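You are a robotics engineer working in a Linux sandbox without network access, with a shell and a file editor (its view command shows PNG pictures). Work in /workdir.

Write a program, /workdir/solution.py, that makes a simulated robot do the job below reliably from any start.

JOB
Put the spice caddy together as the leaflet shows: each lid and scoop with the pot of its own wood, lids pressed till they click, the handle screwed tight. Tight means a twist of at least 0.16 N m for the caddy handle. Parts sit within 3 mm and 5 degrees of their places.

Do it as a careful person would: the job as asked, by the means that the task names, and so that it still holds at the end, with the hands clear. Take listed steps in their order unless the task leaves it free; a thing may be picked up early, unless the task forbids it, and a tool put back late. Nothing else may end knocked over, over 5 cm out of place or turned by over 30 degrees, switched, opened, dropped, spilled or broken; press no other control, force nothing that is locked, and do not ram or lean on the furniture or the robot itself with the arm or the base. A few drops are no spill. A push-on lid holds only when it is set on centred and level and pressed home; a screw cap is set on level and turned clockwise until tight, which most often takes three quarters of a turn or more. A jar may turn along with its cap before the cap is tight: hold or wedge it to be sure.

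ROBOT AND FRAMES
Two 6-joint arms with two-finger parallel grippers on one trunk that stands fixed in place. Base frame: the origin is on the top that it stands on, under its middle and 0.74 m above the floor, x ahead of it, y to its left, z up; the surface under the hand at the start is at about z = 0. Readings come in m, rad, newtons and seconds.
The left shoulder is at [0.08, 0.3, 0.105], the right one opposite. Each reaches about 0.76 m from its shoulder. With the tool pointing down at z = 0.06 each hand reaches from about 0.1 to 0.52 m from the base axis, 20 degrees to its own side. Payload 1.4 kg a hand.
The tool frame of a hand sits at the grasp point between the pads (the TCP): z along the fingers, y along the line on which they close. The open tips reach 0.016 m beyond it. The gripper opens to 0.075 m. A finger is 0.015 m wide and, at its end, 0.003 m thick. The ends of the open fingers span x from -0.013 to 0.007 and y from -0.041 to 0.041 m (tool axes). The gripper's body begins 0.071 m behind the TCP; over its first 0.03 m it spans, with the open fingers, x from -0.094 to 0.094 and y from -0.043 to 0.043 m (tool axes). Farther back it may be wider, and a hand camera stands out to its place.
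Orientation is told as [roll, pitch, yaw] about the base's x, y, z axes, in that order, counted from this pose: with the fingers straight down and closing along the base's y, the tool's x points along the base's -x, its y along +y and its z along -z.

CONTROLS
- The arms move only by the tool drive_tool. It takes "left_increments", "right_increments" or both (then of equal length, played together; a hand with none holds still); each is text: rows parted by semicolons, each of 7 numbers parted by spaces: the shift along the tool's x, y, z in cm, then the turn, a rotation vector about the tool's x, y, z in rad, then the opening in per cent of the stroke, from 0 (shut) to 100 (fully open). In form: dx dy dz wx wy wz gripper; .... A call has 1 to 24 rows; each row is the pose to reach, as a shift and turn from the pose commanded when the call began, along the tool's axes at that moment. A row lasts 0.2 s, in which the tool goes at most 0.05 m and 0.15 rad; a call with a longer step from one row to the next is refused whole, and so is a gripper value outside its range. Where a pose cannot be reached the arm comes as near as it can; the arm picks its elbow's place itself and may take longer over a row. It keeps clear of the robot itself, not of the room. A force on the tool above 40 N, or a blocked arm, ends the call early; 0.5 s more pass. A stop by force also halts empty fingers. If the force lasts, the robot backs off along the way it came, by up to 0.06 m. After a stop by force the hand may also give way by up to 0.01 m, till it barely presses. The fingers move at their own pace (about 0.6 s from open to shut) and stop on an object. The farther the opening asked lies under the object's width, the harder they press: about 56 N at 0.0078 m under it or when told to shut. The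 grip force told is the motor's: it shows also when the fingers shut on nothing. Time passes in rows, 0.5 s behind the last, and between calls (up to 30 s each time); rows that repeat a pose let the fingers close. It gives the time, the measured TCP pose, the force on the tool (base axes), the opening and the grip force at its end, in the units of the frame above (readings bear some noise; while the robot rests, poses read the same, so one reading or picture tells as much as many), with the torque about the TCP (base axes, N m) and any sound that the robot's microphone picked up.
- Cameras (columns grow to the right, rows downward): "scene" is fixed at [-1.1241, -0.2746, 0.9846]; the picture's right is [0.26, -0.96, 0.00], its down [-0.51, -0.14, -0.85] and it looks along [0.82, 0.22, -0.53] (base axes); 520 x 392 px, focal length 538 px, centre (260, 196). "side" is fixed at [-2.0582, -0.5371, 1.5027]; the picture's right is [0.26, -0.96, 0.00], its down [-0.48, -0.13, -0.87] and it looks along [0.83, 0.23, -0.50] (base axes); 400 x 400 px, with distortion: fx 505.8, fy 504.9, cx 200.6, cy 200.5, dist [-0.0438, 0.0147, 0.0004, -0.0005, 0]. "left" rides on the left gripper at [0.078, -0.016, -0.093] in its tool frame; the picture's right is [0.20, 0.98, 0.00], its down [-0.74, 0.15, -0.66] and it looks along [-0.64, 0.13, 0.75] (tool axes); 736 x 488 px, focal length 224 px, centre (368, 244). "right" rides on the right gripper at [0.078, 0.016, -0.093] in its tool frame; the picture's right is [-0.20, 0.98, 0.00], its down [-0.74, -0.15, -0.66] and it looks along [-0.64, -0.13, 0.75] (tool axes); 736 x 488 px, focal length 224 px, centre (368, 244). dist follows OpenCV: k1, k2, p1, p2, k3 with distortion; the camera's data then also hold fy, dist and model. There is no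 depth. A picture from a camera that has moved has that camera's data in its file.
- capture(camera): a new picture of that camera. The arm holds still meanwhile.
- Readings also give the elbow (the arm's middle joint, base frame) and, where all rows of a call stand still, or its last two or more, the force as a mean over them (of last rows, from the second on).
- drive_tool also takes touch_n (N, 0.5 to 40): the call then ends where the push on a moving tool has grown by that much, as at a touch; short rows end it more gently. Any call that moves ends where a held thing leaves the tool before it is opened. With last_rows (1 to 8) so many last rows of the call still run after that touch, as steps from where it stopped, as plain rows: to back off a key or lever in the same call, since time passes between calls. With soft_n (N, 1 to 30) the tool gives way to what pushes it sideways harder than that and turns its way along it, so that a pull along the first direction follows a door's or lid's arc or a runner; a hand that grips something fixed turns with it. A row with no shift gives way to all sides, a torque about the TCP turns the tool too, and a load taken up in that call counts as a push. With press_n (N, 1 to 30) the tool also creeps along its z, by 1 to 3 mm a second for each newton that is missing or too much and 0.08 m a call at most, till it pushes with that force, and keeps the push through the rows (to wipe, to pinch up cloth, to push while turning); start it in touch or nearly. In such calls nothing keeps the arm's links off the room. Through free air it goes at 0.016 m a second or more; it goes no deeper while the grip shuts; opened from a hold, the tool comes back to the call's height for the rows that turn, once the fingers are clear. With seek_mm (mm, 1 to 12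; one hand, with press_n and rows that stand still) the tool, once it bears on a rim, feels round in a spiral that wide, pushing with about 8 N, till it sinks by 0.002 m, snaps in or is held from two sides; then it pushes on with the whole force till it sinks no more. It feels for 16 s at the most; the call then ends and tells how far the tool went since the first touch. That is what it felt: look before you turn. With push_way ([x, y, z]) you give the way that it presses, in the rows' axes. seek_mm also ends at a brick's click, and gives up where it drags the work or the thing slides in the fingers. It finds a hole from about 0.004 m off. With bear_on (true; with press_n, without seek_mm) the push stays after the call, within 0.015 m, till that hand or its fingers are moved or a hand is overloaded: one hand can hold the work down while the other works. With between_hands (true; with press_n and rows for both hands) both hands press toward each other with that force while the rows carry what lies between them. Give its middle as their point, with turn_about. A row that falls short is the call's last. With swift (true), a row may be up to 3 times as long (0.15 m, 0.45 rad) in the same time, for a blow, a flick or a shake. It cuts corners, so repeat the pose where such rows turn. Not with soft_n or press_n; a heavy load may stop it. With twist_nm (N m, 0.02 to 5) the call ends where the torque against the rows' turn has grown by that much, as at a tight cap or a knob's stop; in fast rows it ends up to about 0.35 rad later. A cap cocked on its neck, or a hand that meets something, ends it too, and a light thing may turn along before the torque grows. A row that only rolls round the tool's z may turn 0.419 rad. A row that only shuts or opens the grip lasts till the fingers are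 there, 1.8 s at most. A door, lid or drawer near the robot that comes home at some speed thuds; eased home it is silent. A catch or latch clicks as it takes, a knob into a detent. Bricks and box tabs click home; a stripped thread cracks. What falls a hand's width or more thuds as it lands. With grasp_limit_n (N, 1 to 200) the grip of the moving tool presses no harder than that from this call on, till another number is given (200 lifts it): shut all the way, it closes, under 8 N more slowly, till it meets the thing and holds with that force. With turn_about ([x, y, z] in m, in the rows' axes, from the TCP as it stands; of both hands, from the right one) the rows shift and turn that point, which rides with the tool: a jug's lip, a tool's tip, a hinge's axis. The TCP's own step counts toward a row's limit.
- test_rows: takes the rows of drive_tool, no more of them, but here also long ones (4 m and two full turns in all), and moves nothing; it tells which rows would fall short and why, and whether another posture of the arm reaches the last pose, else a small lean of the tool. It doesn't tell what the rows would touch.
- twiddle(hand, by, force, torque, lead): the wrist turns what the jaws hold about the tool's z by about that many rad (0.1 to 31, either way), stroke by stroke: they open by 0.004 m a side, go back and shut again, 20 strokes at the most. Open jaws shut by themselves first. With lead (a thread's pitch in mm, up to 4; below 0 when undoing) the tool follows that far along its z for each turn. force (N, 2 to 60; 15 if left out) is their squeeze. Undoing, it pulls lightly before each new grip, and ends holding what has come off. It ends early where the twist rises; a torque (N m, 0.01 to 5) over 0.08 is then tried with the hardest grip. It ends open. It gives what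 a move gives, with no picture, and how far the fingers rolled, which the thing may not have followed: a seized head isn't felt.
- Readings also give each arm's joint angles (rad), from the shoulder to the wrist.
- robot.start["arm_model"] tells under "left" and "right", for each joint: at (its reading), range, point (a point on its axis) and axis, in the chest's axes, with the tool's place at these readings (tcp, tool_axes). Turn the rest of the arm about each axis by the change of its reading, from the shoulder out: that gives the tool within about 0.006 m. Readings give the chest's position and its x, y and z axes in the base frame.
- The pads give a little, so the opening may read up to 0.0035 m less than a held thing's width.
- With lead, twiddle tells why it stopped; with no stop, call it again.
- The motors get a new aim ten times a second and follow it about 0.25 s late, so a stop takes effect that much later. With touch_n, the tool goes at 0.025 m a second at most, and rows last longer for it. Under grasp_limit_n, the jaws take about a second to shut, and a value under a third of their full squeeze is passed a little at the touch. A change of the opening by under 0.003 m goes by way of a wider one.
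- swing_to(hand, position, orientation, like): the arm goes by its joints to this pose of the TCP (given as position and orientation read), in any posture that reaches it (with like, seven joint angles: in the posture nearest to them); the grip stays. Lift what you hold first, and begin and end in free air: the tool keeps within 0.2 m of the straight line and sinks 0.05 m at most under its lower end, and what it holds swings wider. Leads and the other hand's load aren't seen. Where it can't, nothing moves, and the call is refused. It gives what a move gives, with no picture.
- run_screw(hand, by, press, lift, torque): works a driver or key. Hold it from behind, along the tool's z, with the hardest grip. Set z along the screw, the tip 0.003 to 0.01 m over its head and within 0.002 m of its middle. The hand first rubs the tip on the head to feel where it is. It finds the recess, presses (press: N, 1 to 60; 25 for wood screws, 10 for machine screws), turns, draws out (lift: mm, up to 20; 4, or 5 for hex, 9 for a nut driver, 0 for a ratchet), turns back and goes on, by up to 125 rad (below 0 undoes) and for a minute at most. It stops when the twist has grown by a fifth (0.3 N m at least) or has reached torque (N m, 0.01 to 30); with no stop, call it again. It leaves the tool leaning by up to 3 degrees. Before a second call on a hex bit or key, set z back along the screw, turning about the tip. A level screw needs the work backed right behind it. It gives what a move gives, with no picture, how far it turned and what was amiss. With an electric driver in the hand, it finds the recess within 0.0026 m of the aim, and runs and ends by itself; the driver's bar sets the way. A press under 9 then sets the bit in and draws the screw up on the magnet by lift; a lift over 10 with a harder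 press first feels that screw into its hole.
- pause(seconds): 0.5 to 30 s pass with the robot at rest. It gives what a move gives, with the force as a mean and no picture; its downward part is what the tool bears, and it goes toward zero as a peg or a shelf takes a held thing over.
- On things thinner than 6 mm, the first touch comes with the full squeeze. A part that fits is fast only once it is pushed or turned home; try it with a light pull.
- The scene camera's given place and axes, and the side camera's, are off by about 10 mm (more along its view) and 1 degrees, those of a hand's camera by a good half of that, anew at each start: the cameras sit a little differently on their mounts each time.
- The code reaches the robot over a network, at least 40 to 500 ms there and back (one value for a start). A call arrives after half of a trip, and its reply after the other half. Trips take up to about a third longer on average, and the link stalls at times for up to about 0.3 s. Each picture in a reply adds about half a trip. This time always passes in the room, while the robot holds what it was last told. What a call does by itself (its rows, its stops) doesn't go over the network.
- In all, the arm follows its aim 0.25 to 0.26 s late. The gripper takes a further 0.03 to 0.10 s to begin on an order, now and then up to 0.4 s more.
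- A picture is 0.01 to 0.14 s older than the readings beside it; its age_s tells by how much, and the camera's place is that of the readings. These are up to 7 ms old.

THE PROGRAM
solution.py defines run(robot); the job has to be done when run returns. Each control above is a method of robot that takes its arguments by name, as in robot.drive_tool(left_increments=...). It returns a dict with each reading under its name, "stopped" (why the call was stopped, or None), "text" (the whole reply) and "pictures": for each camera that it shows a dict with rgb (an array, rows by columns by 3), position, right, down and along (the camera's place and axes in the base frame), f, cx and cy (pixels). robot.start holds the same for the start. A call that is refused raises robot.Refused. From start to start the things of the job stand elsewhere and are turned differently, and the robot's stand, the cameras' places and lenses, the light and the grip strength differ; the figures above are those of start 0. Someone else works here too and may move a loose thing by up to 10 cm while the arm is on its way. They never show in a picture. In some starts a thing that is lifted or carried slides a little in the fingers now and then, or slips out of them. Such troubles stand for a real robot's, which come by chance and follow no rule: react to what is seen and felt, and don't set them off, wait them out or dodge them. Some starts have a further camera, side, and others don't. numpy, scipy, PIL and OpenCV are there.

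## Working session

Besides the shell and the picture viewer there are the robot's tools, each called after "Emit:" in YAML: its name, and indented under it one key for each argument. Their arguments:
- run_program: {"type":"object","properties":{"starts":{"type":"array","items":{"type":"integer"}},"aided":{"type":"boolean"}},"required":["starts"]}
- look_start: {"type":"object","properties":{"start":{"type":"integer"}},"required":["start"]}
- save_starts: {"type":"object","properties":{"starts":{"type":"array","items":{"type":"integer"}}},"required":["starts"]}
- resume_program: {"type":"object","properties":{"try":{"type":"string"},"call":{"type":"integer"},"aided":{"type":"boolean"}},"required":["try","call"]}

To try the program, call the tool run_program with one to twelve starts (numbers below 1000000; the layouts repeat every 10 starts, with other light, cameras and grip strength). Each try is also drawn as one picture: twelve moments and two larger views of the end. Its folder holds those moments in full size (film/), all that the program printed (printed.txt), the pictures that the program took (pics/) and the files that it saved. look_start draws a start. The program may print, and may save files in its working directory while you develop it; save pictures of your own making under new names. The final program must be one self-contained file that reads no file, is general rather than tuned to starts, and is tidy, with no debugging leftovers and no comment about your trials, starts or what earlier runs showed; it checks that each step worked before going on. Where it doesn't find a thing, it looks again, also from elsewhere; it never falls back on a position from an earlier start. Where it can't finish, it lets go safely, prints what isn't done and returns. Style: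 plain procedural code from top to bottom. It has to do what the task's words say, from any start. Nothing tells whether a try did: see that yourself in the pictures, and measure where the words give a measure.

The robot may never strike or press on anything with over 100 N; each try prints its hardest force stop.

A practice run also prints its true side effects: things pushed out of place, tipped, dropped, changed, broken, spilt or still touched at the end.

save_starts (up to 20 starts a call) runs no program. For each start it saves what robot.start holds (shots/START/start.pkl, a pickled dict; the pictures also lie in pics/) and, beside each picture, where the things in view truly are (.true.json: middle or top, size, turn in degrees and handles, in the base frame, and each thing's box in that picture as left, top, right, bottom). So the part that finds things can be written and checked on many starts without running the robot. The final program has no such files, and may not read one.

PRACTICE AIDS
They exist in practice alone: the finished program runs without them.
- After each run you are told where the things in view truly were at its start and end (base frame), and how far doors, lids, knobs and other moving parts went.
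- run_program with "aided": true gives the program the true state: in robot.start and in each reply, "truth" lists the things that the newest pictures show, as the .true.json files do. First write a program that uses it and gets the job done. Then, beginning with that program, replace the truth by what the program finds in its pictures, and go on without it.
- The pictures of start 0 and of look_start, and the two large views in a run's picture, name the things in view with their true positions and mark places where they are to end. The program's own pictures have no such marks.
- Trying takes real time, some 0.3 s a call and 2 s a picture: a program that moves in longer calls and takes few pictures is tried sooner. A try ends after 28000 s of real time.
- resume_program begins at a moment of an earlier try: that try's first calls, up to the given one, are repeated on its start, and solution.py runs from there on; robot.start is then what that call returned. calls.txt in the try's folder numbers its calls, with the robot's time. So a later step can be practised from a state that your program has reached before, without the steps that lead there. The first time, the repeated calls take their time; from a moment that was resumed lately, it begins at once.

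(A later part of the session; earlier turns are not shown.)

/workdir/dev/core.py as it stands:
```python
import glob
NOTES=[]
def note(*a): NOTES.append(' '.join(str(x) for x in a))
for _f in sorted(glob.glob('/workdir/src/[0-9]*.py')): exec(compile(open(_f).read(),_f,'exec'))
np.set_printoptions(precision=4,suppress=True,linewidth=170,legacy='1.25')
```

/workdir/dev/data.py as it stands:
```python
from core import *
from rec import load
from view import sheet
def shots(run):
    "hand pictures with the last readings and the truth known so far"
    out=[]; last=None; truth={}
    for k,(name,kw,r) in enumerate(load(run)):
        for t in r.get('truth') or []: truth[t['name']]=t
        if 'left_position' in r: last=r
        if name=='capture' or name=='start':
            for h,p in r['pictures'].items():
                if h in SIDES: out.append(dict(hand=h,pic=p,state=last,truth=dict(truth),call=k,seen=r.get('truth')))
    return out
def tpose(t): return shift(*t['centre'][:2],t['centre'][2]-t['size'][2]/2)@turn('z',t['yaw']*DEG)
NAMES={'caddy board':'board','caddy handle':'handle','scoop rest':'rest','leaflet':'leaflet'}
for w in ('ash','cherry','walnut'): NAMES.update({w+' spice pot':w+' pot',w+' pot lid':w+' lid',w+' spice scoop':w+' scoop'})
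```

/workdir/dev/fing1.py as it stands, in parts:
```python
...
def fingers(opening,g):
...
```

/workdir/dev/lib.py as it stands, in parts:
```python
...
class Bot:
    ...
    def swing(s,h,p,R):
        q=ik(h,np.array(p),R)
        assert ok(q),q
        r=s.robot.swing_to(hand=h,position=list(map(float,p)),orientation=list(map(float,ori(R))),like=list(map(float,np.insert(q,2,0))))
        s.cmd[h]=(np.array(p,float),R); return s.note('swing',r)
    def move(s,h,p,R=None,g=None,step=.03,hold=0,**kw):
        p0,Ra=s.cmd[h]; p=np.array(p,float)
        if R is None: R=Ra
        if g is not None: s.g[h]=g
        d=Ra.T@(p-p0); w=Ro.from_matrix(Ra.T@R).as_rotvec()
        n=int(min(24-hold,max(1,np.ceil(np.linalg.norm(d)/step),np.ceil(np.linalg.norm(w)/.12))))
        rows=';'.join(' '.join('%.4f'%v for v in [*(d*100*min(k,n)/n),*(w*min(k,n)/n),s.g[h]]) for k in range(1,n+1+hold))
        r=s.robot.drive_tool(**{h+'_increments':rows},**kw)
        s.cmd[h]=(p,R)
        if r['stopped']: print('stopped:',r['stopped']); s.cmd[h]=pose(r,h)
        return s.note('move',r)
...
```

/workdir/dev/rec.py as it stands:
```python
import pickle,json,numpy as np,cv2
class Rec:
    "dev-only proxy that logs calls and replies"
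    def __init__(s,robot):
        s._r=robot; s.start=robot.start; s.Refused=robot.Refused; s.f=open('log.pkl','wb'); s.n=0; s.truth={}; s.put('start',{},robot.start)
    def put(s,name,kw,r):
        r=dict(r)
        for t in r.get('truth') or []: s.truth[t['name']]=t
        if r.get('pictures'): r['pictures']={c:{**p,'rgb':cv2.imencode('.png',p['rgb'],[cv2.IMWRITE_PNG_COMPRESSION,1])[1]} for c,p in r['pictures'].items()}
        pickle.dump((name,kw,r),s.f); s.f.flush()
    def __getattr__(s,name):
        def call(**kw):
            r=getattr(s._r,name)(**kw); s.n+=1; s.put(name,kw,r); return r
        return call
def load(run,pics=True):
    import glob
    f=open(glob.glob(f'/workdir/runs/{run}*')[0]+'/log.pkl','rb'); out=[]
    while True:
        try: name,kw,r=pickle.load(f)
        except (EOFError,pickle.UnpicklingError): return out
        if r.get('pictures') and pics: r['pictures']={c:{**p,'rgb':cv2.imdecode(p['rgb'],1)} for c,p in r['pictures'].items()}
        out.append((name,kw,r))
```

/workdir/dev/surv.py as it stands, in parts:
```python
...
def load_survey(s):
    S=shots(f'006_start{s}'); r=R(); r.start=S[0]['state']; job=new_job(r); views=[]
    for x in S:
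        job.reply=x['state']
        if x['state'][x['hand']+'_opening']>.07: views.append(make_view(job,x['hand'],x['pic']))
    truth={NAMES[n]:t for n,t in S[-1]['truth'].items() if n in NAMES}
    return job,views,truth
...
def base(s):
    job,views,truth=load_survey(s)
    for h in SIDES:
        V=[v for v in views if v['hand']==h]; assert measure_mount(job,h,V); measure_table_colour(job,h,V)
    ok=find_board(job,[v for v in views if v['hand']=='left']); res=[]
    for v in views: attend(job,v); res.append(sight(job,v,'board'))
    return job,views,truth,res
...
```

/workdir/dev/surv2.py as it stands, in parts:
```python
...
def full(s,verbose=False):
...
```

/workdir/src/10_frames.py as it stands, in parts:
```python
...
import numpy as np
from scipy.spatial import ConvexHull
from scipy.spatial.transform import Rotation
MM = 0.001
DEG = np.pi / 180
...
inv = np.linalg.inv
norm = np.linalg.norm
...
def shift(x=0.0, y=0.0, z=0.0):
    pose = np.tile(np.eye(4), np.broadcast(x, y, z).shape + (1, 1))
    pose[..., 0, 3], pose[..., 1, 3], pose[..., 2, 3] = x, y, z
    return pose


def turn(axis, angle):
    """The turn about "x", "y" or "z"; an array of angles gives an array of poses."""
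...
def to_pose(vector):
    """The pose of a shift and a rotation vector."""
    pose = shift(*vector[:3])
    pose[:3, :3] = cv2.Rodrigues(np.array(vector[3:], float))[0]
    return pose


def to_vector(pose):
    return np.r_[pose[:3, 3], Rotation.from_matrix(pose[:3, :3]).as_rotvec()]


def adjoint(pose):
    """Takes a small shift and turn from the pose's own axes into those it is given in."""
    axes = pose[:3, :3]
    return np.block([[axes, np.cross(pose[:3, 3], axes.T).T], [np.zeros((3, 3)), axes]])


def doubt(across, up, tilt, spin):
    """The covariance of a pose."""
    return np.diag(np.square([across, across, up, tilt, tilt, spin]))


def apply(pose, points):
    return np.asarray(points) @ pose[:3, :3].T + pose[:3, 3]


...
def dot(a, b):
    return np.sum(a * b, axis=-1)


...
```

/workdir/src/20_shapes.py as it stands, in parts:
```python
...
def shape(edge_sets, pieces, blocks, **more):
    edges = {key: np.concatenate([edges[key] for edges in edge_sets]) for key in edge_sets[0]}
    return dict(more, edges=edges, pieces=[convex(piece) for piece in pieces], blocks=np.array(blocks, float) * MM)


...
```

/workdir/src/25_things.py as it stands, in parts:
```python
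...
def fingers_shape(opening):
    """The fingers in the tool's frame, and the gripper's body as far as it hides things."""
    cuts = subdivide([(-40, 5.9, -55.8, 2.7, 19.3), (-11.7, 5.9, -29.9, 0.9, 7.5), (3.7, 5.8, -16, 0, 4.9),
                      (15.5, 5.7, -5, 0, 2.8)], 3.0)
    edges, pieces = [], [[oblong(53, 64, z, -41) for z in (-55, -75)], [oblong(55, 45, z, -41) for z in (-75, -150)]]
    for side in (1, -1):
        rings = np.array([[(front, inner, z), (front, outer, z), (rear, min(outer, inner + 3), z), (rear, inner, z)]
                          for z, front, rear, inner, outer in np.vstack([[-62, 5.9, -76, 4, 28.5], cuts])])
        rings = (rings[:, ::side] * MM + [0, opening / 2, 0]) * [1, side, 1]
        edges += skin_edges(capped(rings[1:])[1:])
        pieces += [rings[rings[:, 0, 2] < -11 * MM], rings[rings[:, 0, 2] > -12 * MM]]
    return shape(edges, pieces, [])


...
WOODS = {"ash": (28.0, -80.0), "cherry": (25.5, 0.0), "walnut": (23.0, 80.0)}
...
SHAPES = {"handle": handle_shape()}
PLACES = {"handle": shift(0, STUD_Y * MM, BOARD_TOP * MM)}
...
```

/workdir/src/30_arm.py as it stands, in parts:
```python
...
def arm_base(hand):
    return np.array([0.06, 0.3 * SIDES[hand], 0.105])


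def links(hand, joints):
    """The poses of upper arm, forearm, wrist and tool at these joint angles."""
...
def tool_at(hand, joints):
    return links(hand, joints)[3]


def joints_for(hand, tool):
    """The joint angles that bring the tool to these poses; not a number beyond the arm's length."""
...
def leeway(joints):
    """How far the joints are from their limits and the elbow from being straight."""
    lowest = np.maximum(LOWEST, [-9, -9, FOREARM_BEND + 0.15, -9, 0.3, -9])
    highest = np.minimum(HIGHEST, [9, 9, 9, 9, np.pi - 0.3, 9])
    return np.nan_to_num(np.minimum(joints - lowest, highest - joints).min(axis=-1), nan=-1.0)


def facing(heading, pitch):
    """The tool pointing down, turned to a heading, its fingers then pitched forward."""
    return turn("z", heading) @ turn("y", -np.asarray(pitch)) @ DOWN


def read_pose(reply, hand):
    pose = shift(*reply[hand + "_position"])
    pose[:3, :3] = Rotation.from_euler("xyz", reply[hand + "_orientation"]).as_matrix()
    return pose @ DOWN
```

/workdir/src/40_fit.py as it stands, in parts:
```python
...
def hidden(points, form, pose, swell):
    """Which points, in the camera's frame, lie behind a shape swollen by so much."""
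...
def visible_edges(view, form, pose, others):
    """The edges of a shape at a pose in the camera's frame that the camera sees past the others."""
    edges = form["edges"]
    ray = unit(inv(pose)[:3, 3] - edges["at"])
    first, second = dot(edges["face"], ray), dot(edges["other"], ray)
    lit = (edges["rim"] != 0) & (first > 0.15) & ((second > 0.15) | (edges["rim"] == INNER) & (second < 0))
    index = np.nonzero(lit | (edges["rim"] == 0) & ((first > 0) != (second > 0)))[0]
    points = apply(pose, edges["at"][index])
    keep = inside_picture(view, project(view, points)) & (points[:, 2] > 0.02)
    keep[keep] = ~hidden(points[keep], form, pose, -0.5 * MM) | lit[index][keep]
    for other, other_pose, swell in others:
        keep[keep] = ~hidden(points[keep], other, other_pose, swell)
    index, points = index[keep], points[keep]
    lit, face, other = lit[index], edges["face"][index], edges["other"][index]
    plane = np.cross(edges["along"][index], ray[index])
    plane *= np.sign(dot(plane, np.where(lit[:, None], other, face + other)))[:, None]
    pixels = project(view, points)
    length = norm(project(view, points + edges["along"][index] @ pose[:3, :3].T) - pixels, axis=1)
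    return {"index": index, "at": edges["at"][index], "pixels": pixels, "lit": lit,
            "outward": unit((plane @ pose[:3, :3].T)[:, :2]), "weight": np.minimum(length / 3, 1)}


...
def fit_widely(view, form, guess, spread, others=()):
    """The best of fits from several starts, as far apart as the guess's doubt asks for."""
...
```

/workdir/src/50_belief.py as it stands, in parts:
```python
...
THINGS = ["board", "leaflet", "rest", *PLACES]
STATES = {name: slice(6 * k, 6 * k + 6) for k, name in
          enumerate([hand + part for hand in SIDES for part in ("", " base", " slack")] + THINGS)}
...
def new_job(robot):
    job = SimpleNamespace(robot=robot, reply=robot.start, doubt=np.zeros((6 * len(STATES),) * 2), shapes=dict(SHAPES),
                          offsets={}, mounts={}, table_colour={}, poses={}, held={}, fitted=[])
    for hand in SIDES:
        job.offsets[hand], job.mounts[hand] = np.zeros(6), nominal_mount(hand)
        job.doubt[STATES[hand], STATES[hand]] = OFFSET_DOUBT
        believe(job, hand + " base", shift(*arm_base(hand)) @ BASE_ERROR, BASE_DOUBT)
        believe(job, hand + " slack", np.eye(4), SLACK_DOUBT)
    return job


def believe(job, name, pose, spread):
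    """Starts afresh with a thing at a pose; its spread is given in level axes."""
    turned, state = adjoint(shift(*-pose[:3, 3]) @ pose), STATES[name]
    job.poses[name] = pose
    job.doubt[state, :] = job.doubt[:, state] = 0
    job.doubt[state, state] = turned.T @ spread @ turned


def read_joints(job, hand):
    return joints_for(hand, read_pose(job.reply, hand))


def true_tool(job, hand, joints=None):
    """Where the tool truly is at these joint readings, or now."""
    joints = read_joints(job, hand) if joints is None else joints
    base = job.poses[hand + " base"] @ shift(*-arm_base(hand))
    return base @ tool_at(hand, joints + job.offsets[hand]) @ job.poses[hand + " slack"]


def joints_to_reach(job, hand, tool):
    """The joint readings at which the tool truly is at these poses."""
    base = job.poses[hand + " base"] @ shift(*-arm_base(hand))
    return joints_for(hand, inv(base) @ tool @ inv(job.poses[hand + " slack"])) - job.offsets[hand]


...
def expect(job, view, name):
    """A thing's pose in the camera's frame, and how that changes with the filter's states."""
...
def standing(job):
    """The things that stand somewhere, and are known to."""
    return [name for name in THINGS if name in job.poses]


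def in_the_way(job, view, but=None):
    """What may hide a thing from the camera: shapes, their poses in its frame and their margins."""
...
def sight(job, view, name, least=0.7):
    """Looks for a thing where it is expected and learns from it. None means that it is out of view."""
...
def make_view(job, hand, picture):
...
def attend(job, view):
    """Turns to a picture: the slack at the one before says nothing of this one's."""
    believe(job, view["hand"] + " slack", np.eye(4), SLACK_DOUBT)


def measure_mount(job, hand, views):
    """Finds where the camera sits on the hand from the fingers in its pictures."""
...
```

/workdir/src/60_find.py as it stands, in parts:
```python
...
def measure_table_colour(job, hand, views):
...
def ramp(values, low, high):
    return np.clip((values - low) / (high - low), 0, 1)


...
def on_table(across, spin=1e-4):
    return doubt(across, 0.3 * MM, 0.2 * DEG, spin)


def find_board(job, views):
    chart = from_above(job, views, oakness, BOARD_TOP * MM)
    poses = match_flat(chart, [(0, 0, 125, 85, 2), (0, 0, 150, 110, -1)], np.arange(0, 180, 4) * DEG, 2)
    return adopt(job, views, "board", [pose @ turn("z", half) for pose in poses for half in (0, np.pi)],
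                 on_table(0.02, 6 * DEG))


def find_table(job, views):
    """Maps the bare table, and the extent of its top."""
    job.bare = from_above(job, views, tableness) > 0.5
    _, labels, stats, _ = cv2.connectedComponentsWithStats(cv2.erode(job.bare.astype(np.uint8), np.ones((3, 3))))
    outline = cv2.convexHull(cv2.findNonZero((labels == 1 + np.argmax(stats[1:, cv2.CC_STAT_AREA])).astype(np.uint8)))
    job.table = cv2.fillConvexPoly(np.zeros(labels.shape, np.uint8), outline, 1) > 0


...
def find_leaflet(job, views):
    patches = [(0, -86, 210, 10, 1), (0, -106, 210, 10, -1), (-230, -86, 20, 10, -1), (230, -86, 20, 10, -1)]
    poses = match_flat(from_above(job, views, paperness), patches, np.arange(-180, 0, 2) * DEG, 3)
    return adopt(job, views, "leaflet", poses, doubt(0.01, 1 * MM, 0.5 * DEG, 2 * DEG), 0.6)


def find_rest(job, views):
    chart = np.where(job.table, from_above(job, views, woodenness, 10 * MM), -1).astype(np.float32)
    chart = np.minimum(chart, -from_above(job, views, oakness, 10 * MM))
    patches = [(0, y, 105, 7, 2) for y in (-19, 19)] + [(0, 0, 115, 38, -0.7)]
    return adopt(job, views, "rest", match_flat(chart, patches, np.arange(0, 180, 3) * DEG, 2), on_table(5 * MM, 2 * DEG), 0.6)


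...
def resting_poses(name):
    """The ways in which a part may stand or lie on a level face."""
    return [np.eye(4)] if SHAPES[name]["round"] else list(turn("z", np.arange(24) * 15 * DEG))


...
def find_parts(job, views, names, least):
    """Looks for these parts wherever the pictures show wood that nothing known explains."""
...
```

View /workdir/pics/m0.png

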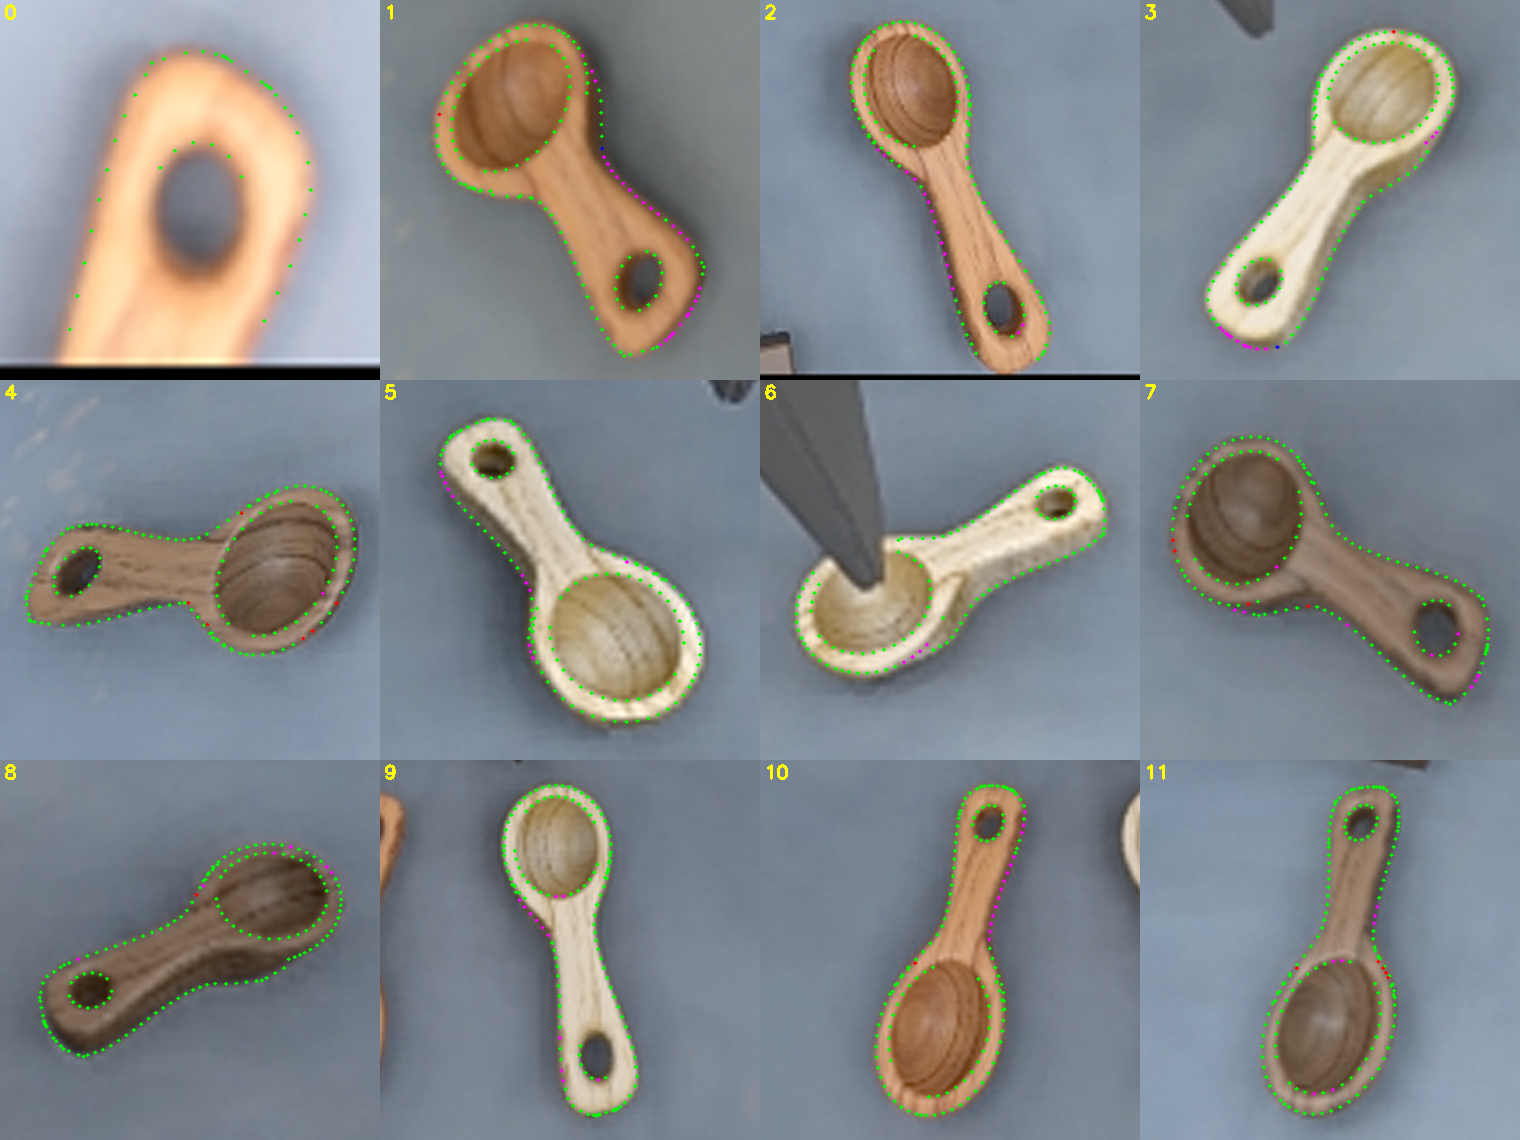

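```bash
cd /workdir; python - <<'E'
p='src/40_fit.py'; t=open(p).read()
t=t.replace('''    keep[keep] = ~hidden(points[keep], form, pose, -0.5 * MM) | lit[index][keep]
''','''    beyond = 2 if form["round"] else 1  # a turned part's edges don't show against the part itself
    keep[keep] = ~hidden(points[keep] * beyond, form, pose, -0.5 * MM) | lit[index][keep]
''')
open(p,'w').write(t)
p='src/25_things.py'; t=open(p).read()
t=t.replace("return shape(edges, pieces, [])",'return shape(edges, pieces, [], round=False, kind="fingers")')
open(p,'w').write(t)
p='src/50_belief.py'; t=open(p).read()
t=t.replace("offsets={}, mounts={}, table_colour={}, poses={}, held={}, fitted=[])","offsets={}, mounts={}, table_colour={}, poses={}, held={}, fitted=[],\n                          openings=dict.fromkeys(SIDES, STROKE))")
t=t.replace('''def read_joints(''','''def loosen(job, name, spread):
    """Allows for a thing having moved. The parts fitted to the board move with it."""
    slopes = np.zeros((len(job.doubt), 6))
    for moved in [name] + (job.fitted if name == "board" else []):
        slopes[STATES[moved]] = adjoint(inv(job.poses[moved]) @ shift(*job.poses[name][:3, 3]))
    job.doubt = job.doubt + slopes @ spread @ slopes.T


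def read_joints(''')
open(p,'w').write(t)
E
cat > src/70_move.py <<'E'


# ---------------------------------------------------------------- keeping clear

# Balls that cover a finger (z, y beyond its pad, radius, the x of each) and the rest of the hand.
FINGER_BALLS = np.array([(x, y, z, r) for z, y, r, row in (
    (14, 1.4, 1.5, (-4.3, 0, 4.3)), (5, 2.4, 2.5, (-12, -5, 3.3)), (-4, 3.2, 3.5, (-20, -9, 2.5)),
    (-13, 4, 4.5, (-27, -17, -8, 1.5)), (-26, 7.5, 7, (-37, -24, -12, -1)), (-40, 11, 9.5, (-48, -33, -18, -3)),
    (-55, 15, 12, (-60, -42, -24, -6))) for x in row]) * MM
BODY_BALLS = np.array([(x, y, -80, 21) for x in (-75, -53, -31, -8) for y in (-28, 0, 28)]
                      + [(-44, 0, z, 38) for z in (-115, -145, -175)] + [(20, 0, -113, 14), (50, 0, -113, 14)]) * MM
TRUNK_BALLS = np.array([(0, 0, 0.02, 0.06), (0, 0, 0.07, 0.06)]
                       + [(-0.2 * (z - 0.1), 0, z, 0.045) for z in np.arange(0.1, 0.7, 0.04)])
FOOT_BALLS = np.array([(0, 0, z, 0.055) for z in (-0.08, -0.04, 0, 0.04)]
                      + [(x, y, -0.115, 0.03) for x in (-0.02, 0.02) for y in (-0.08, -0.05, 0.05, 0.08)])


def carried(poses, balls):
    """Balls (x, y, z, radius) given in the frame of these poses."""
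    centres = balls[:, :3] @ np.swapaxes(poses[..., :3, :3], -1, -2) + poses[..., None, :3, 3]
    return np.concatenate([centres, np.broadcast_to(balls[:, 3:], centres.shape[:-1] + (1,))], axis=-1)


def hand_balls(hand, opening):
    finger = FINGER_BALLS + [0, opening / 2, 0, 0]
    return np.vstack([finger, finger * [1, -1, 1, 1], BODY_BALLS, [(0.088, -0.016 * SIDES[hand], -0.108, 0.022)]])


def link_balls(hand, joints):
    upper, fore, wrist, _ = links(hand, joints)
    return np.concatenate([carried(pose, np.array([(0, 0, z, 0.05) for z in np.linspace(*span)]))
                           for pose, span in ((upper, (0.1, UPPER_ARM, 4)), (fore, (0.06, FOREARM, 5)),
                                              (wrist, (-WRIST, -WRIST, 1)))], axis=-2)


def part_balls(name):
    """Balls that cover a part, in its own frame."""
    points = SHAPES[name]["edges"]["at"]
    cells = np.unique(np.rint(points / (12 * MM)), axis=0, return_index=True)[1]
    return np.c_[points[cells], np.full(len(cells), 2 * MM)]


def room(job, balls, but=()):
    """How far each ball is from the things that stand about, up to 0.06 m."""
    gaps = np.full(balls.shape[:-1], 0.06)
    for name in standing(job):
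        if name not in but:
            x, y, z, length, width, rounding, height = SHAPES[name]["blocks"].T
            points = apply(inv(job.poses[name]), balls[..., :3])
            extent = np.array([(np.abs(x) + length + rounding).max(), (np.abs(y) + width + rounding).max(),
                               (z + height).max()])
            near = (np.abs(points) < extent + 0.06 + balls[..., 3:]).all(axis=-1)
            px, py, pz = points[near].T[..., None]
            aside = np.hypot(np.maximum(np.abs(px - x) - length, 0), np.maximum(np.abs(py - y) - width, 0)) - rounding
            above = np.abs(pz - z) - height
            distance = np.hypot(np.maximum(aside, 0), np.maximum(above, 0)) + np.minimum(np.maximum(aside, above), 0)
            gaps[near] = np.minimum(gaps[near], distance.min(axis=-1) - balls[near][:, 3])
    return gaps


def robot_balls(job, hand):
    """What one hand has to keep clear of on the robot: the trunk, both arms' feet and the other arm."""
    other = "left" if hand == "right" else "right"
    joints = read_joints(job, other)
    return np.vstack([TRUNK_BALLS, link_balls(other, joints), carried(tool_at(other, joints), hand_balls(other, STROKE)[-18:])]
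                     + [carried(shift(*arm_base(side)), FOOT_BALLS) for side in SIDES])


def between(balls, others):
    """How far each ball is from the nearest of the others."""
    return (cdist(balls[..., :3].reshape(-1, 3), others[:, :3]) - others[:, 3]).min(axis=1).reshape(balls.shape[:-1]) - balls[..., 3]


def clearance(job, hand, joints, opening, load=None, but=()):
    """The least gap round the arm, the hand and its load, at each row of joint readings."""
    balls = hand_balls(hand, opening)
    if load:
        balls = np.vstack([balls, carried(load["pose"], part_balls(load["name"]))])
    balls, arm = carried(true_tool(job, hand, joints), balls), link_balls(hand, joints)
    fixed = robot_balls(job, hand)
    gaps = np.minimum(np.minimum(room(job, balls, but), between(balls, fixed)), balls[..., 2] - balls[..., 3])
    return np.minimum(gaps.min(axis=-1), np.minimum(room(job, arm), between(arm, fixed[:len(TRUNK_BALLS)])).min(axis=-1))


def pose_steps(poses):
    """The shift and the turn from each pose to the next."""
    cosine = (dot(poses[1:, :3, :3], poses[:-1, :3, :3]).sum(axis=-1) - 1) / 2
    return norm(np.diff(poses[:, :3, 3], axis=0), axis=1), np.arccos(np.clip(cosine, -1, 1))


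def joint_line(hand, start, end, stride, swing):
    """Joint angles from start to end, in steps of the tool no longer than a stride and a swing."""
    shifts, turns = pose_steps(tool_at(hand, np.linspace(start, end, 11)))
    return np.linspace(start, end, 1 + max(1, int(np.ceil(10 * max(shifts.max() / stride, turns.max() / swing)))))


def lookout(hand, bearing, pitch):
    """The arm drawn up, with its camera looking out over the table."""
    return np.array([-SIDES[hand] * bearing, -0.3, np.pi - pitch - 1.18, 1.48, np.pi / 2, 0])


def find_route(job, hand, start, end):
    """The shortest way by up to two further postures that keeps clear of everything, or None."""
    opening, load, random = job.openings[hand], job.held.get(hand), np.random.default_rng(0)
    opening = job.reply[hand + "_opening"] if load else opening
    vias = []
    for joints in (start, end):
        vias.append(lookout(hand, -SIDES[hand] * joints[0], 15 * DEG))
        for rise in (0.03, 0.06, 0.1, 0.15):
            raised = joints_for(hand, shift(z=rise) @ tool_at(hand, joints))
            vias.append(np.minimum(raised, HIGHEST - 0.07))
    for _ in range(40):
        bearing, pitch = random.uniform(*np.sort([start[0], end[0]]) + [-0.3, 0.3]), random.uniform(0, 0.7)
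        shoulder, wrist = random.uniform(-0.6, 0.7), random.uniform(0.9, 1.48)
        vias.append([bearing, shoulder, np.pi + np.pi / 2 - pitch - shoulder - wrist - np.pi / 2, wrist,
                     *(start[4:] + end[4:]) / 2])
    nodes = np.array([start, end] + [via for via in vias if leeway(np.array(via)) > 0.04])
    tools, gaps = tool_at(hand, nodes)[:, :3, 3], clearance(job, hand, nodes, opening, load)
    lengths = cdist(tools, tools) + 0.08 * cdist(nodes, nodes)
    least = {}

    def margin(a, b):
        """The margin that a stretch keeps; less is asked near a start or an end that has less."""
        if (a, b) not in least:
            line = joint_line(hand, nodes[a], nodes[b], 0.012, 0.1)
            gap = clearance(job, hand, line, opening, load)
            allowed = (gaps[:2] - 2 * MM + 0.15 * cdist(tool_at(hand, line)[:, :3, 3], tools[:2])).min(axis=1)
            least[a, b] = np.where(gap >= allowed, 1.0, gap).min()
        return least[a, b]

    for wanted in (0.022, 0.012, 0.005):
        free = [k for k in range(2, len(nodes)) if gaps[k] > wanted]
        routes = [(0, 1)] + [(0, a, 1) for a in free] + [(0, a, b, 1) for a in free for b in free if a != b]
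        for route in sorted(routes, key=lambda route: sum(lengths[a, b] for a, b in zip(route, route[1:]))):
            stretches = sorted(zip(route, route[1:]), key=lambda pair: min(pair) > 1)
            if all(margin(a, b) > wanted for a, b in stretches):
                return nodes[list(route)]
    return None


# ---------------------------------------------------------------- moving

class Setback(Exception):
    """A step did not work out, and has to be tried anew."""


def drive(job, hand, poses, **options):
    """Plays poses, as the readings would give them, as steps from the pose read now."""
    back = inv(read_pose(job.reply, hand))
    rows = [np.r_[to_vector(back @ pose) * [100, 100, 100, 1, 1, 1], 100 * job.openings[hand] / STROKE] for pose in poses]
    text = "; ".join(" ".join(f"{number:.4f}" for number in row) for row in rows)
    job.reply = job.robot.drive_tool(**{hand + "_increments": text}, **options)
    note("drive", hand, len(rows), options or "", "miss", to_vector(inv(poses[-1]) @ read_pose(job.reply, hand)) / [MM, MM, MM, DEG, DEG, DEG], "F", job.reply[hand + "_ft_force"], job.reply[hand + "_opening"], job.reply["stopped"] or "")
    return job.reply["stopped"]


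def follow(job, hand, line):
    """Goes along rows of joint readings."""
    poses = list(tool_at(hand, np.vstack([line[1:], line[-1:]])))
    for first in range(0, len(poses), 24):
        if drive(job, hand, poses[first:first + 24]):
            raise Setback(f"the {hand} arm was stopped: {job.reply['stopped']}")


def travel(job, hand, joints):
    """Brings the arm into a posture, round whatever is in the way."""
    route = find_route(job, hand, read_joints(job, hand), joints)
    if route is None:
        raise Setback(f"there is no clear way for the {hand} arm")
    note("travel", hand, len(route), (joints / DEG).round())
    for end in route[1:]:
        follow(job, hand, joint_line(hand, read_joints(job, hand), end, 0.035, 0.12))


def straight(job, hand, tool, stride=0.012):
    """The joint readings on the tool's straight way to a pose."""
    now = true_tool(job, hand)
    step = to_vector(inv(now) @ tool)
    count = 1 + int(max(norm(step[:3]) / stride, norm(step[3:]) / 0.08))
    line = joints_to_reach(job, hand, np.array([now @ to_pose(step * k / count) for k in range(count + 1)]))
    if np.isnan(line).any():
        raise Setback(f"the {hand} arm cannot reach that far")
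    return line


def settle(job, hand, tool, within=0.5 * MM, tries=4, stride=0.012):
    """Takes the tool straight to a pose, and makes up for what the readings fall short of it."""
    for _ in range(tries):
        miss = to_vector(inv(true_tool(job, hand)) @ tool)
        if norm(miss[:3]) < within and norm(miss[3:]) < within / 0.06:
            break
        follow(job, hand, straight(job, hand, tool, stride))


def set_fingers(job, hand, opening, **options):
    job.openings[hand] = min(opening, STROKE)
    drive(job, hand, [read_pose(job.reply, hand)], **options)
E
sed -i 's/^from scipy.spatial import ConvexHull/from scipy.spatial import ConvexHull\nfrom scipy.spatial.distance import cdist/' src/10_frames.py
cat > src/75_look.py <<'E'


# ---------------------------------------------------------------- looking

LOOKOUTS = {"left": [(70, 35), (15, 35), (-45, 35), (-85, 10), (-10, 10), (65, 10)],
            "right": [(0, 35), (55, 35), (95, 10), (20, 10)]}
PARKED = {"left": 50 * DEG, "right": -20 * DEG}


def take_view(job, hand):
    view = make_view(job, hand, job.robot.capture(camera=hand)["pictures"][hand])
    attend(job, view)
    return view


def check_things(job, view, first=()):
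    """Learns from the things near the camera; gives those that it has seen."""
    distances = {name: norm(expect(job, view, name)[0][:3, 3]) for name in standing(job)}
    names = sorted(distances, key=lambda name: (name not in first, name != "board", distances[name]))
    return [name for name in names if (name in first or distances[name] < 0.45) and sight(job, view, name)]


def survey(job):
    """Looks over the whole table with both hands, and finds the things on it."""
    views = []
    for hand, lookouts in LOOKOUTS.items():
        views.append(make_view(job, hand, job.robot.start["pictures"][hand]))
        tool = true_tool(job, hand)
        bearing = -SIDES[hand] * read_joints(job, hand)[0]
        follow(job, hand, straight(job, hand, shift(*tool[:2, 3], 0.16) @ facing(bearing, 8 * DEG), 0.03))
        for bearing, pitch in [(bearing / DEG, 25)] + lookouts:
            follow(job, hand, joint_line(hand, read_joints(job, hand), lookout(hand, bearing * DEG, pitch * DEG), 0.04, 0.13))
            if pitch != 25:
                views.append(take_view(job, hand))
        own = [view for view in views if view["hand"] == hand]
        measure_mount(job, hand, own)
        measure_table_colour(job, hand, own)
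    find_board(job, [view for view in views if view["hand"] == "left"])
    for view in views:
        attend(job, view)
        sight(job, view, "board")
    find_table(job, views)
    find_leaflet(job, views)
    find_rest(job, views)
    for least in (0.8, 0.6):
        find_parts(job, views, list(PLACES), least)
    for view in views:
        attend(job, view)
        check_things(job, view)
E
cat > src/80_grasp.py <<'E'


# ---------------------------------------------------------------- choosing how to hold a part

PAD = np.array([-1, 0, 8]) * MM
HOVER = 45 * MM


def grasp(point, spin, pitch, floor, width, cost=0.0):
    """The tool's pose in a part's frame with the pads at a point, their tips above a floor; in mm and degrees."""
    pitch = pitch * DEG
    height = max(point[2], floor + 7.5 * np.cos(pitch) + max(6.8 * np.sin(pitch), -4 * np.sin(pitch)))
    return {"pose": shift(point[0] * MM, point[1] * MM, height * MM) @ facing(spin * DEG, pitch) @ shift(*-PAD),
            "width": width * MM, "cost": cost}


def grasps_of(name):
    kind, pitches = SHAPES[name]["kind"], (-30, -20, -10, 0, 10, 20, 30, 38, 46, 53, 60, 68)
    if kind == "handle":
        return [grasp((0, 0, 95), 0, pitch, 0, 32) for pitch in pitches]
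    if kind == "pot":
        return [grasp((0, 0, 33 + max(0, pitch - 40) / 2), 0, pitch, 0, 2 * WOODS[name.split()[0]][0]) for pitch in pitches]
    if kind == "lid":
        return [grasp((0, 0, 24), 0, pitch, 16, 18.4) for pitch in pitches]
    return ([grasp((-9, 0, 0), spin, pitch, 3, 12) for spin in (0, 180) for pitch in pitches]
            + [grasp((19.5, 0, 0), spin + half, pitch, 4, 30, 1.0)
               for spin in (-45, -25, 0, 25, 45) for half in (0, 180) for pitch in pitches[:-2]])


def wide_for(width):
    """The opening with which the fingers go round something of this width."""
    return min(STROKE, width + 22 * MM)


def stance_costs(job, hand, name, tools, opening):
    """What speaks against having the tool at each of these poses, with the part between its fingers."""
    costs = np.full(len(tools), np.inf)
    joints = joints_to_reach(job, hand, np.array([shift(z=rise) @ tools for rise in (0, HOVER / 2, HOVER)]))
    play = leeway(joints).min(axis=0)
    good = play > 0.06
    if good.any():
        joints, play, tools = joints[:, good], play[good], tools[good]
        balls = carried(true_tool(job, hand, joints), hand_balls(hand, opening))
        tips = np.arange(balls.shape[-2]) % len(FINGER_BALLS) < 9
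        tips[2 * len(FINGER_BALLS):] = False
        gaps = np.minimum(room(job, balls, [name]), between(balls, robot_balls(job, hand)))
        ground = np.minimum(room(job, balls, [thing for thing in THINGS if thing not in ("board", name)]), balls[..., 2] - balls[..., 3])
        gaps = np.where(tips, room(job, balls, [name, "board", "rest"]), np.minimum(gaps, ground))
        gap = np.minimum(gaps.min(axis=(0, 2)), room(job, link_balls(hand, joints[0])).min(axis=-1))
        sight_line = np.c_[np.linspace(job.mounts[hand][:3, 3], PAD, 8)[:-2], np.full(6, 0.0)]
        view = room(job, carried(tools, sight_line), [name]).min(axis=-1)
        slant = np.arccos(np.clip(-tools[:, 2, 2], -1, 1))
        costs[good] = (np.where(gap < 2 * MM, np.inf, 3 * ramp(gap, 12 * MM, 2 * MM) ** 2) + 2 * ramp(play, 0.25, 0.06) ** 2
                       + 2 * ramp(view, 20 * MM, 0) + (slant / 0.6) ** 2 + (tools[:, 2, 0] > 0) * slant
                       + 0.2 * (joints[0, :, 5] / 1.5) ** 2 + (joints[0, :, 4] - np.pi / 2) ** 2)
    return costs


def stances(job, hand, name, pose, grasps, spare):
    """For each grasp of a part at a pose: the best pose of the tool, and what speaks against it."""
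    spins = turn("z", np.arange(24) * 15 * DEG if SHAPES[name]["round"] else [0.0])
    tools = pose @ spins @ np.array([grasp["pose"] for grasp in grasps])[:, None]
    costs, widths = np.zeros(tools.shape[:2]), np.array([grasp["width"] for grasp in grasps])
    for width in set(widths):
        chosen = tools[widths == width]
        costs[widths == width] = stance_costs(job, hand, name, chosen.reshape(-1, 4, 4),
                                              min(STROKE, width + spare)).reshape(chosen.shape[:2])
    return tools[np.arange(len(grasps)), costs.argmin(axis=1)], costs.min(axis=1)


PICK_SPARE, PLACE_SPARE = 20 * MM, 8 * MM


def pose_costs(job, name, pose, spare):
    """What speaks against each hand and grasp at a part's pose."""
    return np.array([stances(job, hand, name, pose, grasps_of(name), spare)[1] for hand in SIDES])


def free_spots(job, name):
    """Poses at which a part could be put down on the open table."""
    inland = cv2.erode(job.table.astype(np.uint8), np.ones((29, 29))) > 0
    points = CELLS[::8, ::8][(inland & (cv2.blur(job.bare.astype(np.float32), (15, 15)) > 0.6))[::8, ::8]]
    balls = np.c_[points, np.full(len(points), 0.01), np.full(len(points), 0.03)]
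    good = (room(job, balls, [name]) > 0.03) & (between(balls, robot_balls(job, "left")) > 0.03)
    good &= np.abs(norm(points - arm_base("left")[:2], axis=1) - 0.33) < 0.13
    points = points[good][np.argsort(norm(points[good] - job.poses[name][:2, 3], axis=1))][:40:2]
    return [shift(*point) @ pose for point in points for pose in resting_poses(name)[::3]]


def plan_move(job, name, goal):
    """The hand, the grasp and the pose to which a part goes next: its goal, or a spot on the way."""
    extra = np.array([grasp["cost"] for grasp in grasps_of(name)])
    here, there = pose_costs(job, name, job.poses[name], PICK_SPARE), 2 * pose_costs(job, name, goal, PLACE_SPARE)
    plans = [((here + there + extra).min(), here + there + extra, goal)]
    if plans[0][0] > 4 + here.min() + there.min():
        for spot in free_spots(job, name):
            halfway = pose_costs(job, name, spot, PICK_SPARE) + extra
            plans.append((3 + (here + halfway).min() + (halfway + there).min(), here + halfway, spot))
    cost, costs, pose = min(plans, key=lambda plan: plan[0])
    if not np.isfinite(cost):
        raise Setback(f"no hand can take the {name} to its place")
    hand, index = np.unravel_index(np.argmin(costs), costs.shape)
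    note("plan", name, list(SIDES)[hand], index, "direct" if pose is goal else pose[:2, 3], round(plans[0][0], 1), round(cost, 1), round(here.min(), 1), round(there.min(), 1))
    return list(SIDES)[hand], grasps_of(name)[index], pose
E
cd dev; cat > plan0.py <<'E'
from surv import *
import pickle,os
def mk(s):
    job,views,truth,res=base(s); find_table(job,views); b=apply(job.poses['board'],[0,0,.017])-truth['board']['centre']; b[2]=0
    find_leaflet(job,views)
    for n,t in truth.items():
        if n not in('board','leaflet'): believe(job,n,shift(*b)@tpose(t),on_table(.002))
    job.robot=None; pickle.dump(job,open(f'job{s}.pkl','wb'))
def park(job):
    job.reply=dict(job.reply)
    for h in SIDES:
        T=tool_at(h,lookout(h,PARKED[h],10*DEG)); job.reply[h+'_position']=T[:3,3]; job.reply[h+'_orientation']=Rotation.from_matrix((T@inv(DOWN))[:3,:3]).as_euler('xyz')
if __name__=='__main__':
  for s in map(int,sys.argv[1:]):
    if not os.path.exists(f'job{s}.pkl'): mk(s)
    job=pickle.load(open(f'job{s}.pkl','rb')); park(job); out=[]; t0=time.time()
    for n in PLACES:
        goal=job.poses['board']@PLACES[n]; o=n[0]+n.split()[-1][:3]+':'
        for k in range(3):
            try: h,g,P=plan_move(job,n,goal)
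            except Setback: o+='FAIL'; P=goal; break
            G=g['pose']; o+='%s%d%s'%(h[0].upper(),round(np.arcsin(-G[2,0])/DEG),'b' if g['cost'] else '')+'(%s)'%NOTES[-1].split()[-3]; job.poses[n]=P
            if P is goal: break
        job.poses[n]=goal; out.append(o)
    print(s,' '.join(out),round(time.time()-t0))
E
export OMP_NUM_THREADS=1 OPENBLAS_NUM_THREADS=1; (python plan0.py 20 21 22 23 24 > a.txt &  python plan0.py 25 26 27 28 29 > b.txt; wait); cat a.txt b.txt
```

```text
20 hhan:L68(11.2)L10(0.3) apot:FAIL cpot:L30(2.6) wpot:L10(0.3) alid:R30(2.3) clid:L20(1.2) wlid:L10(0.3) asco:L0b(1.3) csco:L0b(1.4) wsco:L0(0.2) 3
21 hhan:L20(1.1) apot:L0(0.2) cpot:L0(1.9) wpot:L10(0.3) alid:R30(4.8)L10(0.3) clid:L10(0.8) wlid:R30(2.3) asco:L0b(1.3) csco:R0(4.7)L0b(1.7) wsco:L10b(1.8) 15
22 hhan:L10(0.7) apot:L10(0.4) cpot:L0(1.9) wpot:L0(0.3) alid:R10(0.3) clid:R20(1.0) wlid:R10(0.9) asco:R30b(4.2) csco:R0(5.3)L-10b(2.1) wsco:R0(4.2)L0b(1.0) 40
23 hhan:L38(3.7) apot:L46(5.4) cpot:FAIL wpot:L20(1.1) alid:L20(1.1) clid:L20(5.1) wlid:L30(2.3) asco:L10b(1.7) csco:L10(4.8)L0b(1.6) wsco:L10(0.4) 15
24 hhan:L10(0.6) apot:L0(0.4) cpot:L20(5.8)L10(2.1) wpot:L10(0.4) alid:L38(3.7) clid:L10(0.5) wlid:L10(0.3) asco:R0(4.4)L0b(1.3) csco:L-10b(2.6) wsco:R20b(2.1) 13
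25 hhan:L20(1.1) apot:L0(0.3) cpot:L0(2.4) wpot:L20(1.2) alid:L10(0.3) clid:L20(1.1) wlid:L30(2.3) asco:R0(4.6)L10b(1.5) csco:L-10b(2.9) wsco:L20b(2.2) 15
26 hhan:L10(0.6) apot:L0(0.2) cpot:L-10(1.8) wpot:L0(0.1) alid:R0(3.6)L10(0.6) clid:L30(3.5) wlid:R0(3.4)L10(0.3) asco:R20b(2.3) csco:L0b(1.6) wsco:L0(0.5) 6
27 hhan:L20(2.2) apot:L20(1.1) cpot:L0(1.8) wpot:L0(0.3) alid:R30(4.8)L10(0.3) clid:L10(1.0) wlid:L10(0.3) asco:R10(4.4)L-10(1.1) csco:L-20(3.8) wsco:L20b(2.1) 15
28 hhan:L30(2.3) apot:L46(6.4) cpot:L10(3.2) wpot:L20(1.1) alid:L20(1.1) clid:L10(1.8) wlid:L10(0.4) asco:L0b(1.4) csco:R0(5.3)L-10b(2.4) wsco:L0b(1.3) 14
29 hhan:L20(1.1) apot:L0(0.2) cpot:L30(2.7) wpot:L0(0.2) alid:L10(0.3) clid:L20(1.3) wlid:L20(1.5) asco:R0(4.2)L-10(1.2) csco:R0(4.8)L0b(1.8) wsco:L10b(1.4) 26
```

```bash
cd /workdir; cat > src/90_job.py <<'E'


# ---------------------------------------------------------------- picking up and putting down

ENTRY = {"handle": 14 * MM, "pot": 8 * MM, "lid": 4.5 * MM, "scoop": 12 * MM}
HELD_DOUBT = np.diag(np.square([3 * MM, 1 * MM, 3 * MM, 2 * DEG, 6 * DEG, 2 * DEG]))


def raised(pose, rise):
    return shift(z=rise) @ pose


def park(job, hand):
    joints = lookout(hand, PARKED[hand], 10 * DEG)
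    if np.abs(read_joints(job, hand) - joints).max() > 0.15:
        travel(job, hand, joints)


def pick(job, hand, name, grasp):
    """Takes a part up, and lifts it clear."""
    park(job, "left" if hand == "right" else "right")
    tool = stances(job, hand, name, job.poses[name], [grasp], PICK_SPARE)[0][0]
    hold = inv(job.poses[name]) @ tool
    job.openings[hand] = min(STROKE, grasp["width"] + PICK_SPARE)
    travel(job, hand, joints_to_reach(job, hand, raised(tool, HOVER)))
    for rise in (12 * MM, 0):
        loosen(job, name, on_table(2 * MM, 1e-4 if SHAPES[name]["round"] else 2 * DEG))
        view = take_view(job, hand)
        if name not in check_things(job, view, [name]):
            raise Setback(f"the {name} is not where it was")
        settle(job, hand, raised(job.poses[name] @ hold, rise), 1 * MM)
    set_fingers(job, hand, 0)
    job.held[hand] = {"name": name, "pose": inv(true_tool(job, hand)) @ job.poses.pop(name)}
    note("gripped", name, job.reply[hand + "_opening"], grasp["width"], job.reply[hand + "_finger_force"])
    follow(job, hand, straight(job, hand, raised(true_tool(job, hand), HOVER)))


def measure_held(job, view):
    """Finds how the part lies in the fingers."""
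    hand = view["hand"]
    held, back = job.held[hand], inv(job.mounts[hand])
    lever = adjoint(inv(held["pose"]) @ shift(*PAD))
    seen = fit_widely(view, SHAPES[held["name"]], back @ held["pose"], lever @ HELD_DOUBT @ lever.T,
                      in_the_way(job, view, held["name"])[:1])
    pose = job.mounts[hand] @ seen["pose"]
    note("held", round(seen["support"], 2), round(seen["count"]), to_vector(inv(held["pose"]) @ pose) / [MM, MM, MM, DEG, DEG, DEG])
    if seen["support"] > 0.5:
        held["pose"] = pose
    return seen["support"] > 0.5


def held_pose(job, hand):
    return true_tool(job, hand) @ job.held[hand]["pose"]


def line_up(job, hand, name, goal):
    """Carries the part to just above its goal; gives a function for the tool's pose at a height above it."""
    held, entry = job.held[hand], ENTRY[SHAPES[name]["kind"]] if goal is None else 0
    base = "board" if goal is None else hand + " base"
    goal = job.poses["board"] @ PLACES[name] if goal is None else goal
    grasp = {"pose": inv(held["pose"]), "width": job.reply[hand + "_opening"]}
    tool = stances(job, hand, name, goal, [grasp], PLACE_SPARE)[0][0]
    seat = inv(job.poses[base]) @ tool @ held["pose"]
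    travel(job, hand, joints_to_reach(job, hand, raised(tool, entry + 25 * MM)))
    for attempt in range(5):
        loosen(job, "board", on_table(1.5 * MM, 0.7 * DEG))
        view = take_view(job, hand)
        if not measure_held(job, view):
            raise Setback(f"the {name} is not to be seen in the fingers")
        seen = check_things(job, view, ["board"])
        miss = to_vector(inv(raised(job.poses[base] @ seat, entry + 4 * MM)) @ held_pose(job, hand))
        note("line up", seen, miss / [MM, MM, MM, DEG, DEG, DEG])
        if norm(miss[:2]) < 0.7 * MM and abs(miss[2]) < 2.5 * MM and norm(miss[3:]) < 1.2 * DEG:
            break
        settle(job, hand, raised(job.poses[base] @ seat, entry + 4 * MM) @ inv(held["pose"]), 0.4 * MM)
    return job.poses[base] @ seat


def let_go(job, hand):
    """Opens the fingers a little, and rises clear of the part."""
    name, pose = job.held[hand]["name"], held_pose(job, hand)
    set_fingers(job, hand, job.reply[hand + "_opening"] + PLACE_SPARE)
    del job.held[hand]
    believe(job, name, pose, doubt(2 * MM, 2 * MM, 2 * DEG, 1e-4 if SHAPES[name]["round"] else 3 * DEG))
    follow(job, hand, straight(job, hand, raised(true_tool(job, hand), HOVER)))
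E
cat > dev/devrun.py <<'E'
"dev helpers: logging, checkpoints"
import core
from core import *
from rec import Rec
import pickle,os,traceback
def start(robot,ck=None):
    robot=Rec(robot); f=open('notes.txt','w')
    def note(*a):
        with np.printoptions(precision=1):
            f.write('%d %s\n'%(robot.n+robot.n0,' '.join(str(round(x,4) if isinstance(x,float) else x) for x in a))); f.flush()
    core.note=note; robot.n0=0
    if ck:
        job=pickle.load(open(glob.glob(f'/workdir/runs/{ck[0]}*')[0]+f'/ck{ck[1]}.pkl','rb')); robot.n0=ck[1]; job.robot=robot; job.shapes=dict(SHAPES)
    else: job=new_job(robot)
    return job
def checkpoint(job,tag=''):
    r,s=job.robot,job.shapes; job.robot=job.shapes=None; pickle.dump(job,open(f'ck{r.n+r.n0}.pkl','wb')); job.robot,job.shapes=r,s; core.note('CHECKPOINT',tag)
def say(*a): core.note(*a)
def state(job,h,tag=''):
    r=job.reply; say(tag,'pos',(np.array(r[h+'_position'])*1000),'F',r[h+'_ft_force'],'T',r[h+'_torque'],r['text'][-150:].replace('\n','|') if tag.endswith('!') else '')
E
cat > solution.py <<'E'
import sys; sys.path.insert(0,'/workdir/dev')
from devrun import *
def run(robot):
    job=start(robot); survey(job); checkpoint(job,'survey')
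    name='handle'; h,g,P=plan_move(job,name,job.poses['board']@PLACES[name])
    pick(job,h,name,g); checkpoint(job,'picked')
    seat=line_up(job,h,name,None); checkpoint(job,'lined')
    for rise in (12,8,5,3,1,-1,-3,-5):
        follow(job,h,straight(job,h,raised(seat,rise*MM)@inv(job.held[h]['pose'])))
        say(rise,to_vector(inv(seat)@held_pose(job,h))*1000,job.reply['text'][-120:].replace('\n','|'))
        if job.reply[h+'_ft_force'][2]>10: break
    checkpoint(job,'down')
    v=take_view(job,h); measure_held(job,v); check_things(job,v); say(to_vector(inv(job.poses['board']@PLACES[name])@held_pose(job,h))*1000)
E
```

```text
(no output)
```

Emit:
run_program:
  starts: [31]

```text
start 31: the program ran to its end; ended at 115 s after 63 calls; force stops 0; side effects: caddy handle is still touched; picture: runs/007_start31/film.png
truly, at the start (base frame, m): caddy board middle [0.357, 0.199, 0.017], turned -91.0 degrees; ash spice pot middle [0.333, 0.426, 0.025], turned 156.0 degrees; ash spice scoop middle [0.17, -0.025, 0.007], turned -119.0 degrees; cherry spice pot middle [0.16, 0.487, 0.025], turned -161.0 degrees; cherry spice scoop middle [0.285, -0.256, 0.007], turned 140.0 degrees; walnut spice pot middle [0.215, 0.631, 0.025], turned 115.0 degrees; walnut spice scoop middle [0.223, 0.132, 0.007], turned 122.0 degrees; ash pot lid middle [0.564, -0.063, 0.016], turned -101.0 degrees; cherry pot lid middle [0.384, 0.013, 0.016], turned 116.0 degrees; walnut pot lid middle [0.488, -0.27, 0.016], turned -142.0 degrees; caddy handle middle [0.385, 0.544, 0.056], turned -165.0 degrees; leaflet middle [0.571, 0.304, 0.133], turned -92.0 degrees; oiled scoop middle [0.341, -0.543, 0.024], turned 0.0 degrees; scoop rest middle [0.266,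 -0.08, 0.007], turned -90.0 degrees; oiled scoop middle [0.341, -0.634, 0.024], turned 0.0 degrees; oiled scoop rest middle [0.336, -0.635, 0.007], turned -90.0 degrees
truly, at the end (base frame, m): caddy board middle [0.357, 0.199, 0.017], turned -91.0 degrees; ash spice pot middle [0.333, 0.426, 0.025], turned 156.0 degrees; ash spice scoop middle [0.17, -0.025, 0.007], turned -119.0 degrees; cherry spice pot middle [0.16, 0.487, 0.025], turned -161.0 degrees; cherry spice scoop middle [0.285, -0.256, 0.007], turned 140.0 degrees; walnut spice pot middle [0.215, 0.631, 0.025], turned 115.0 degrees; walnut spice scoop middle [0.223, 0.132, 0.007], turned 122.0 degrees; ash pot lid middle [0.564, -0.063, 0.016], turned -101.0 degrees; cherry pot lid middle [0.384, 0.013, 0.016], turned 116.0 degrees; walnut pot lid middle [0.488, -0.27, 0.016], turned -142.0 degrees; caddy handle middle [0.349, 0.199, 0.081], turned 150.0 degrees; leaflet middle [0.571, 0.304, 0.133], turned -92.0 degrees; oiled spoon middle [0.158, -0.531, 0.02], turned 0.0 degrees; oiled scoop middle [0.341, -0.543, 0.024], turned 0.0 degrees; oiled spoon middle [0.158, -0.6, 0.02], turned 0.0 degrees; scoop rest middle [0.266, -0.08, 0.007], turned -90.0 degrees
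```

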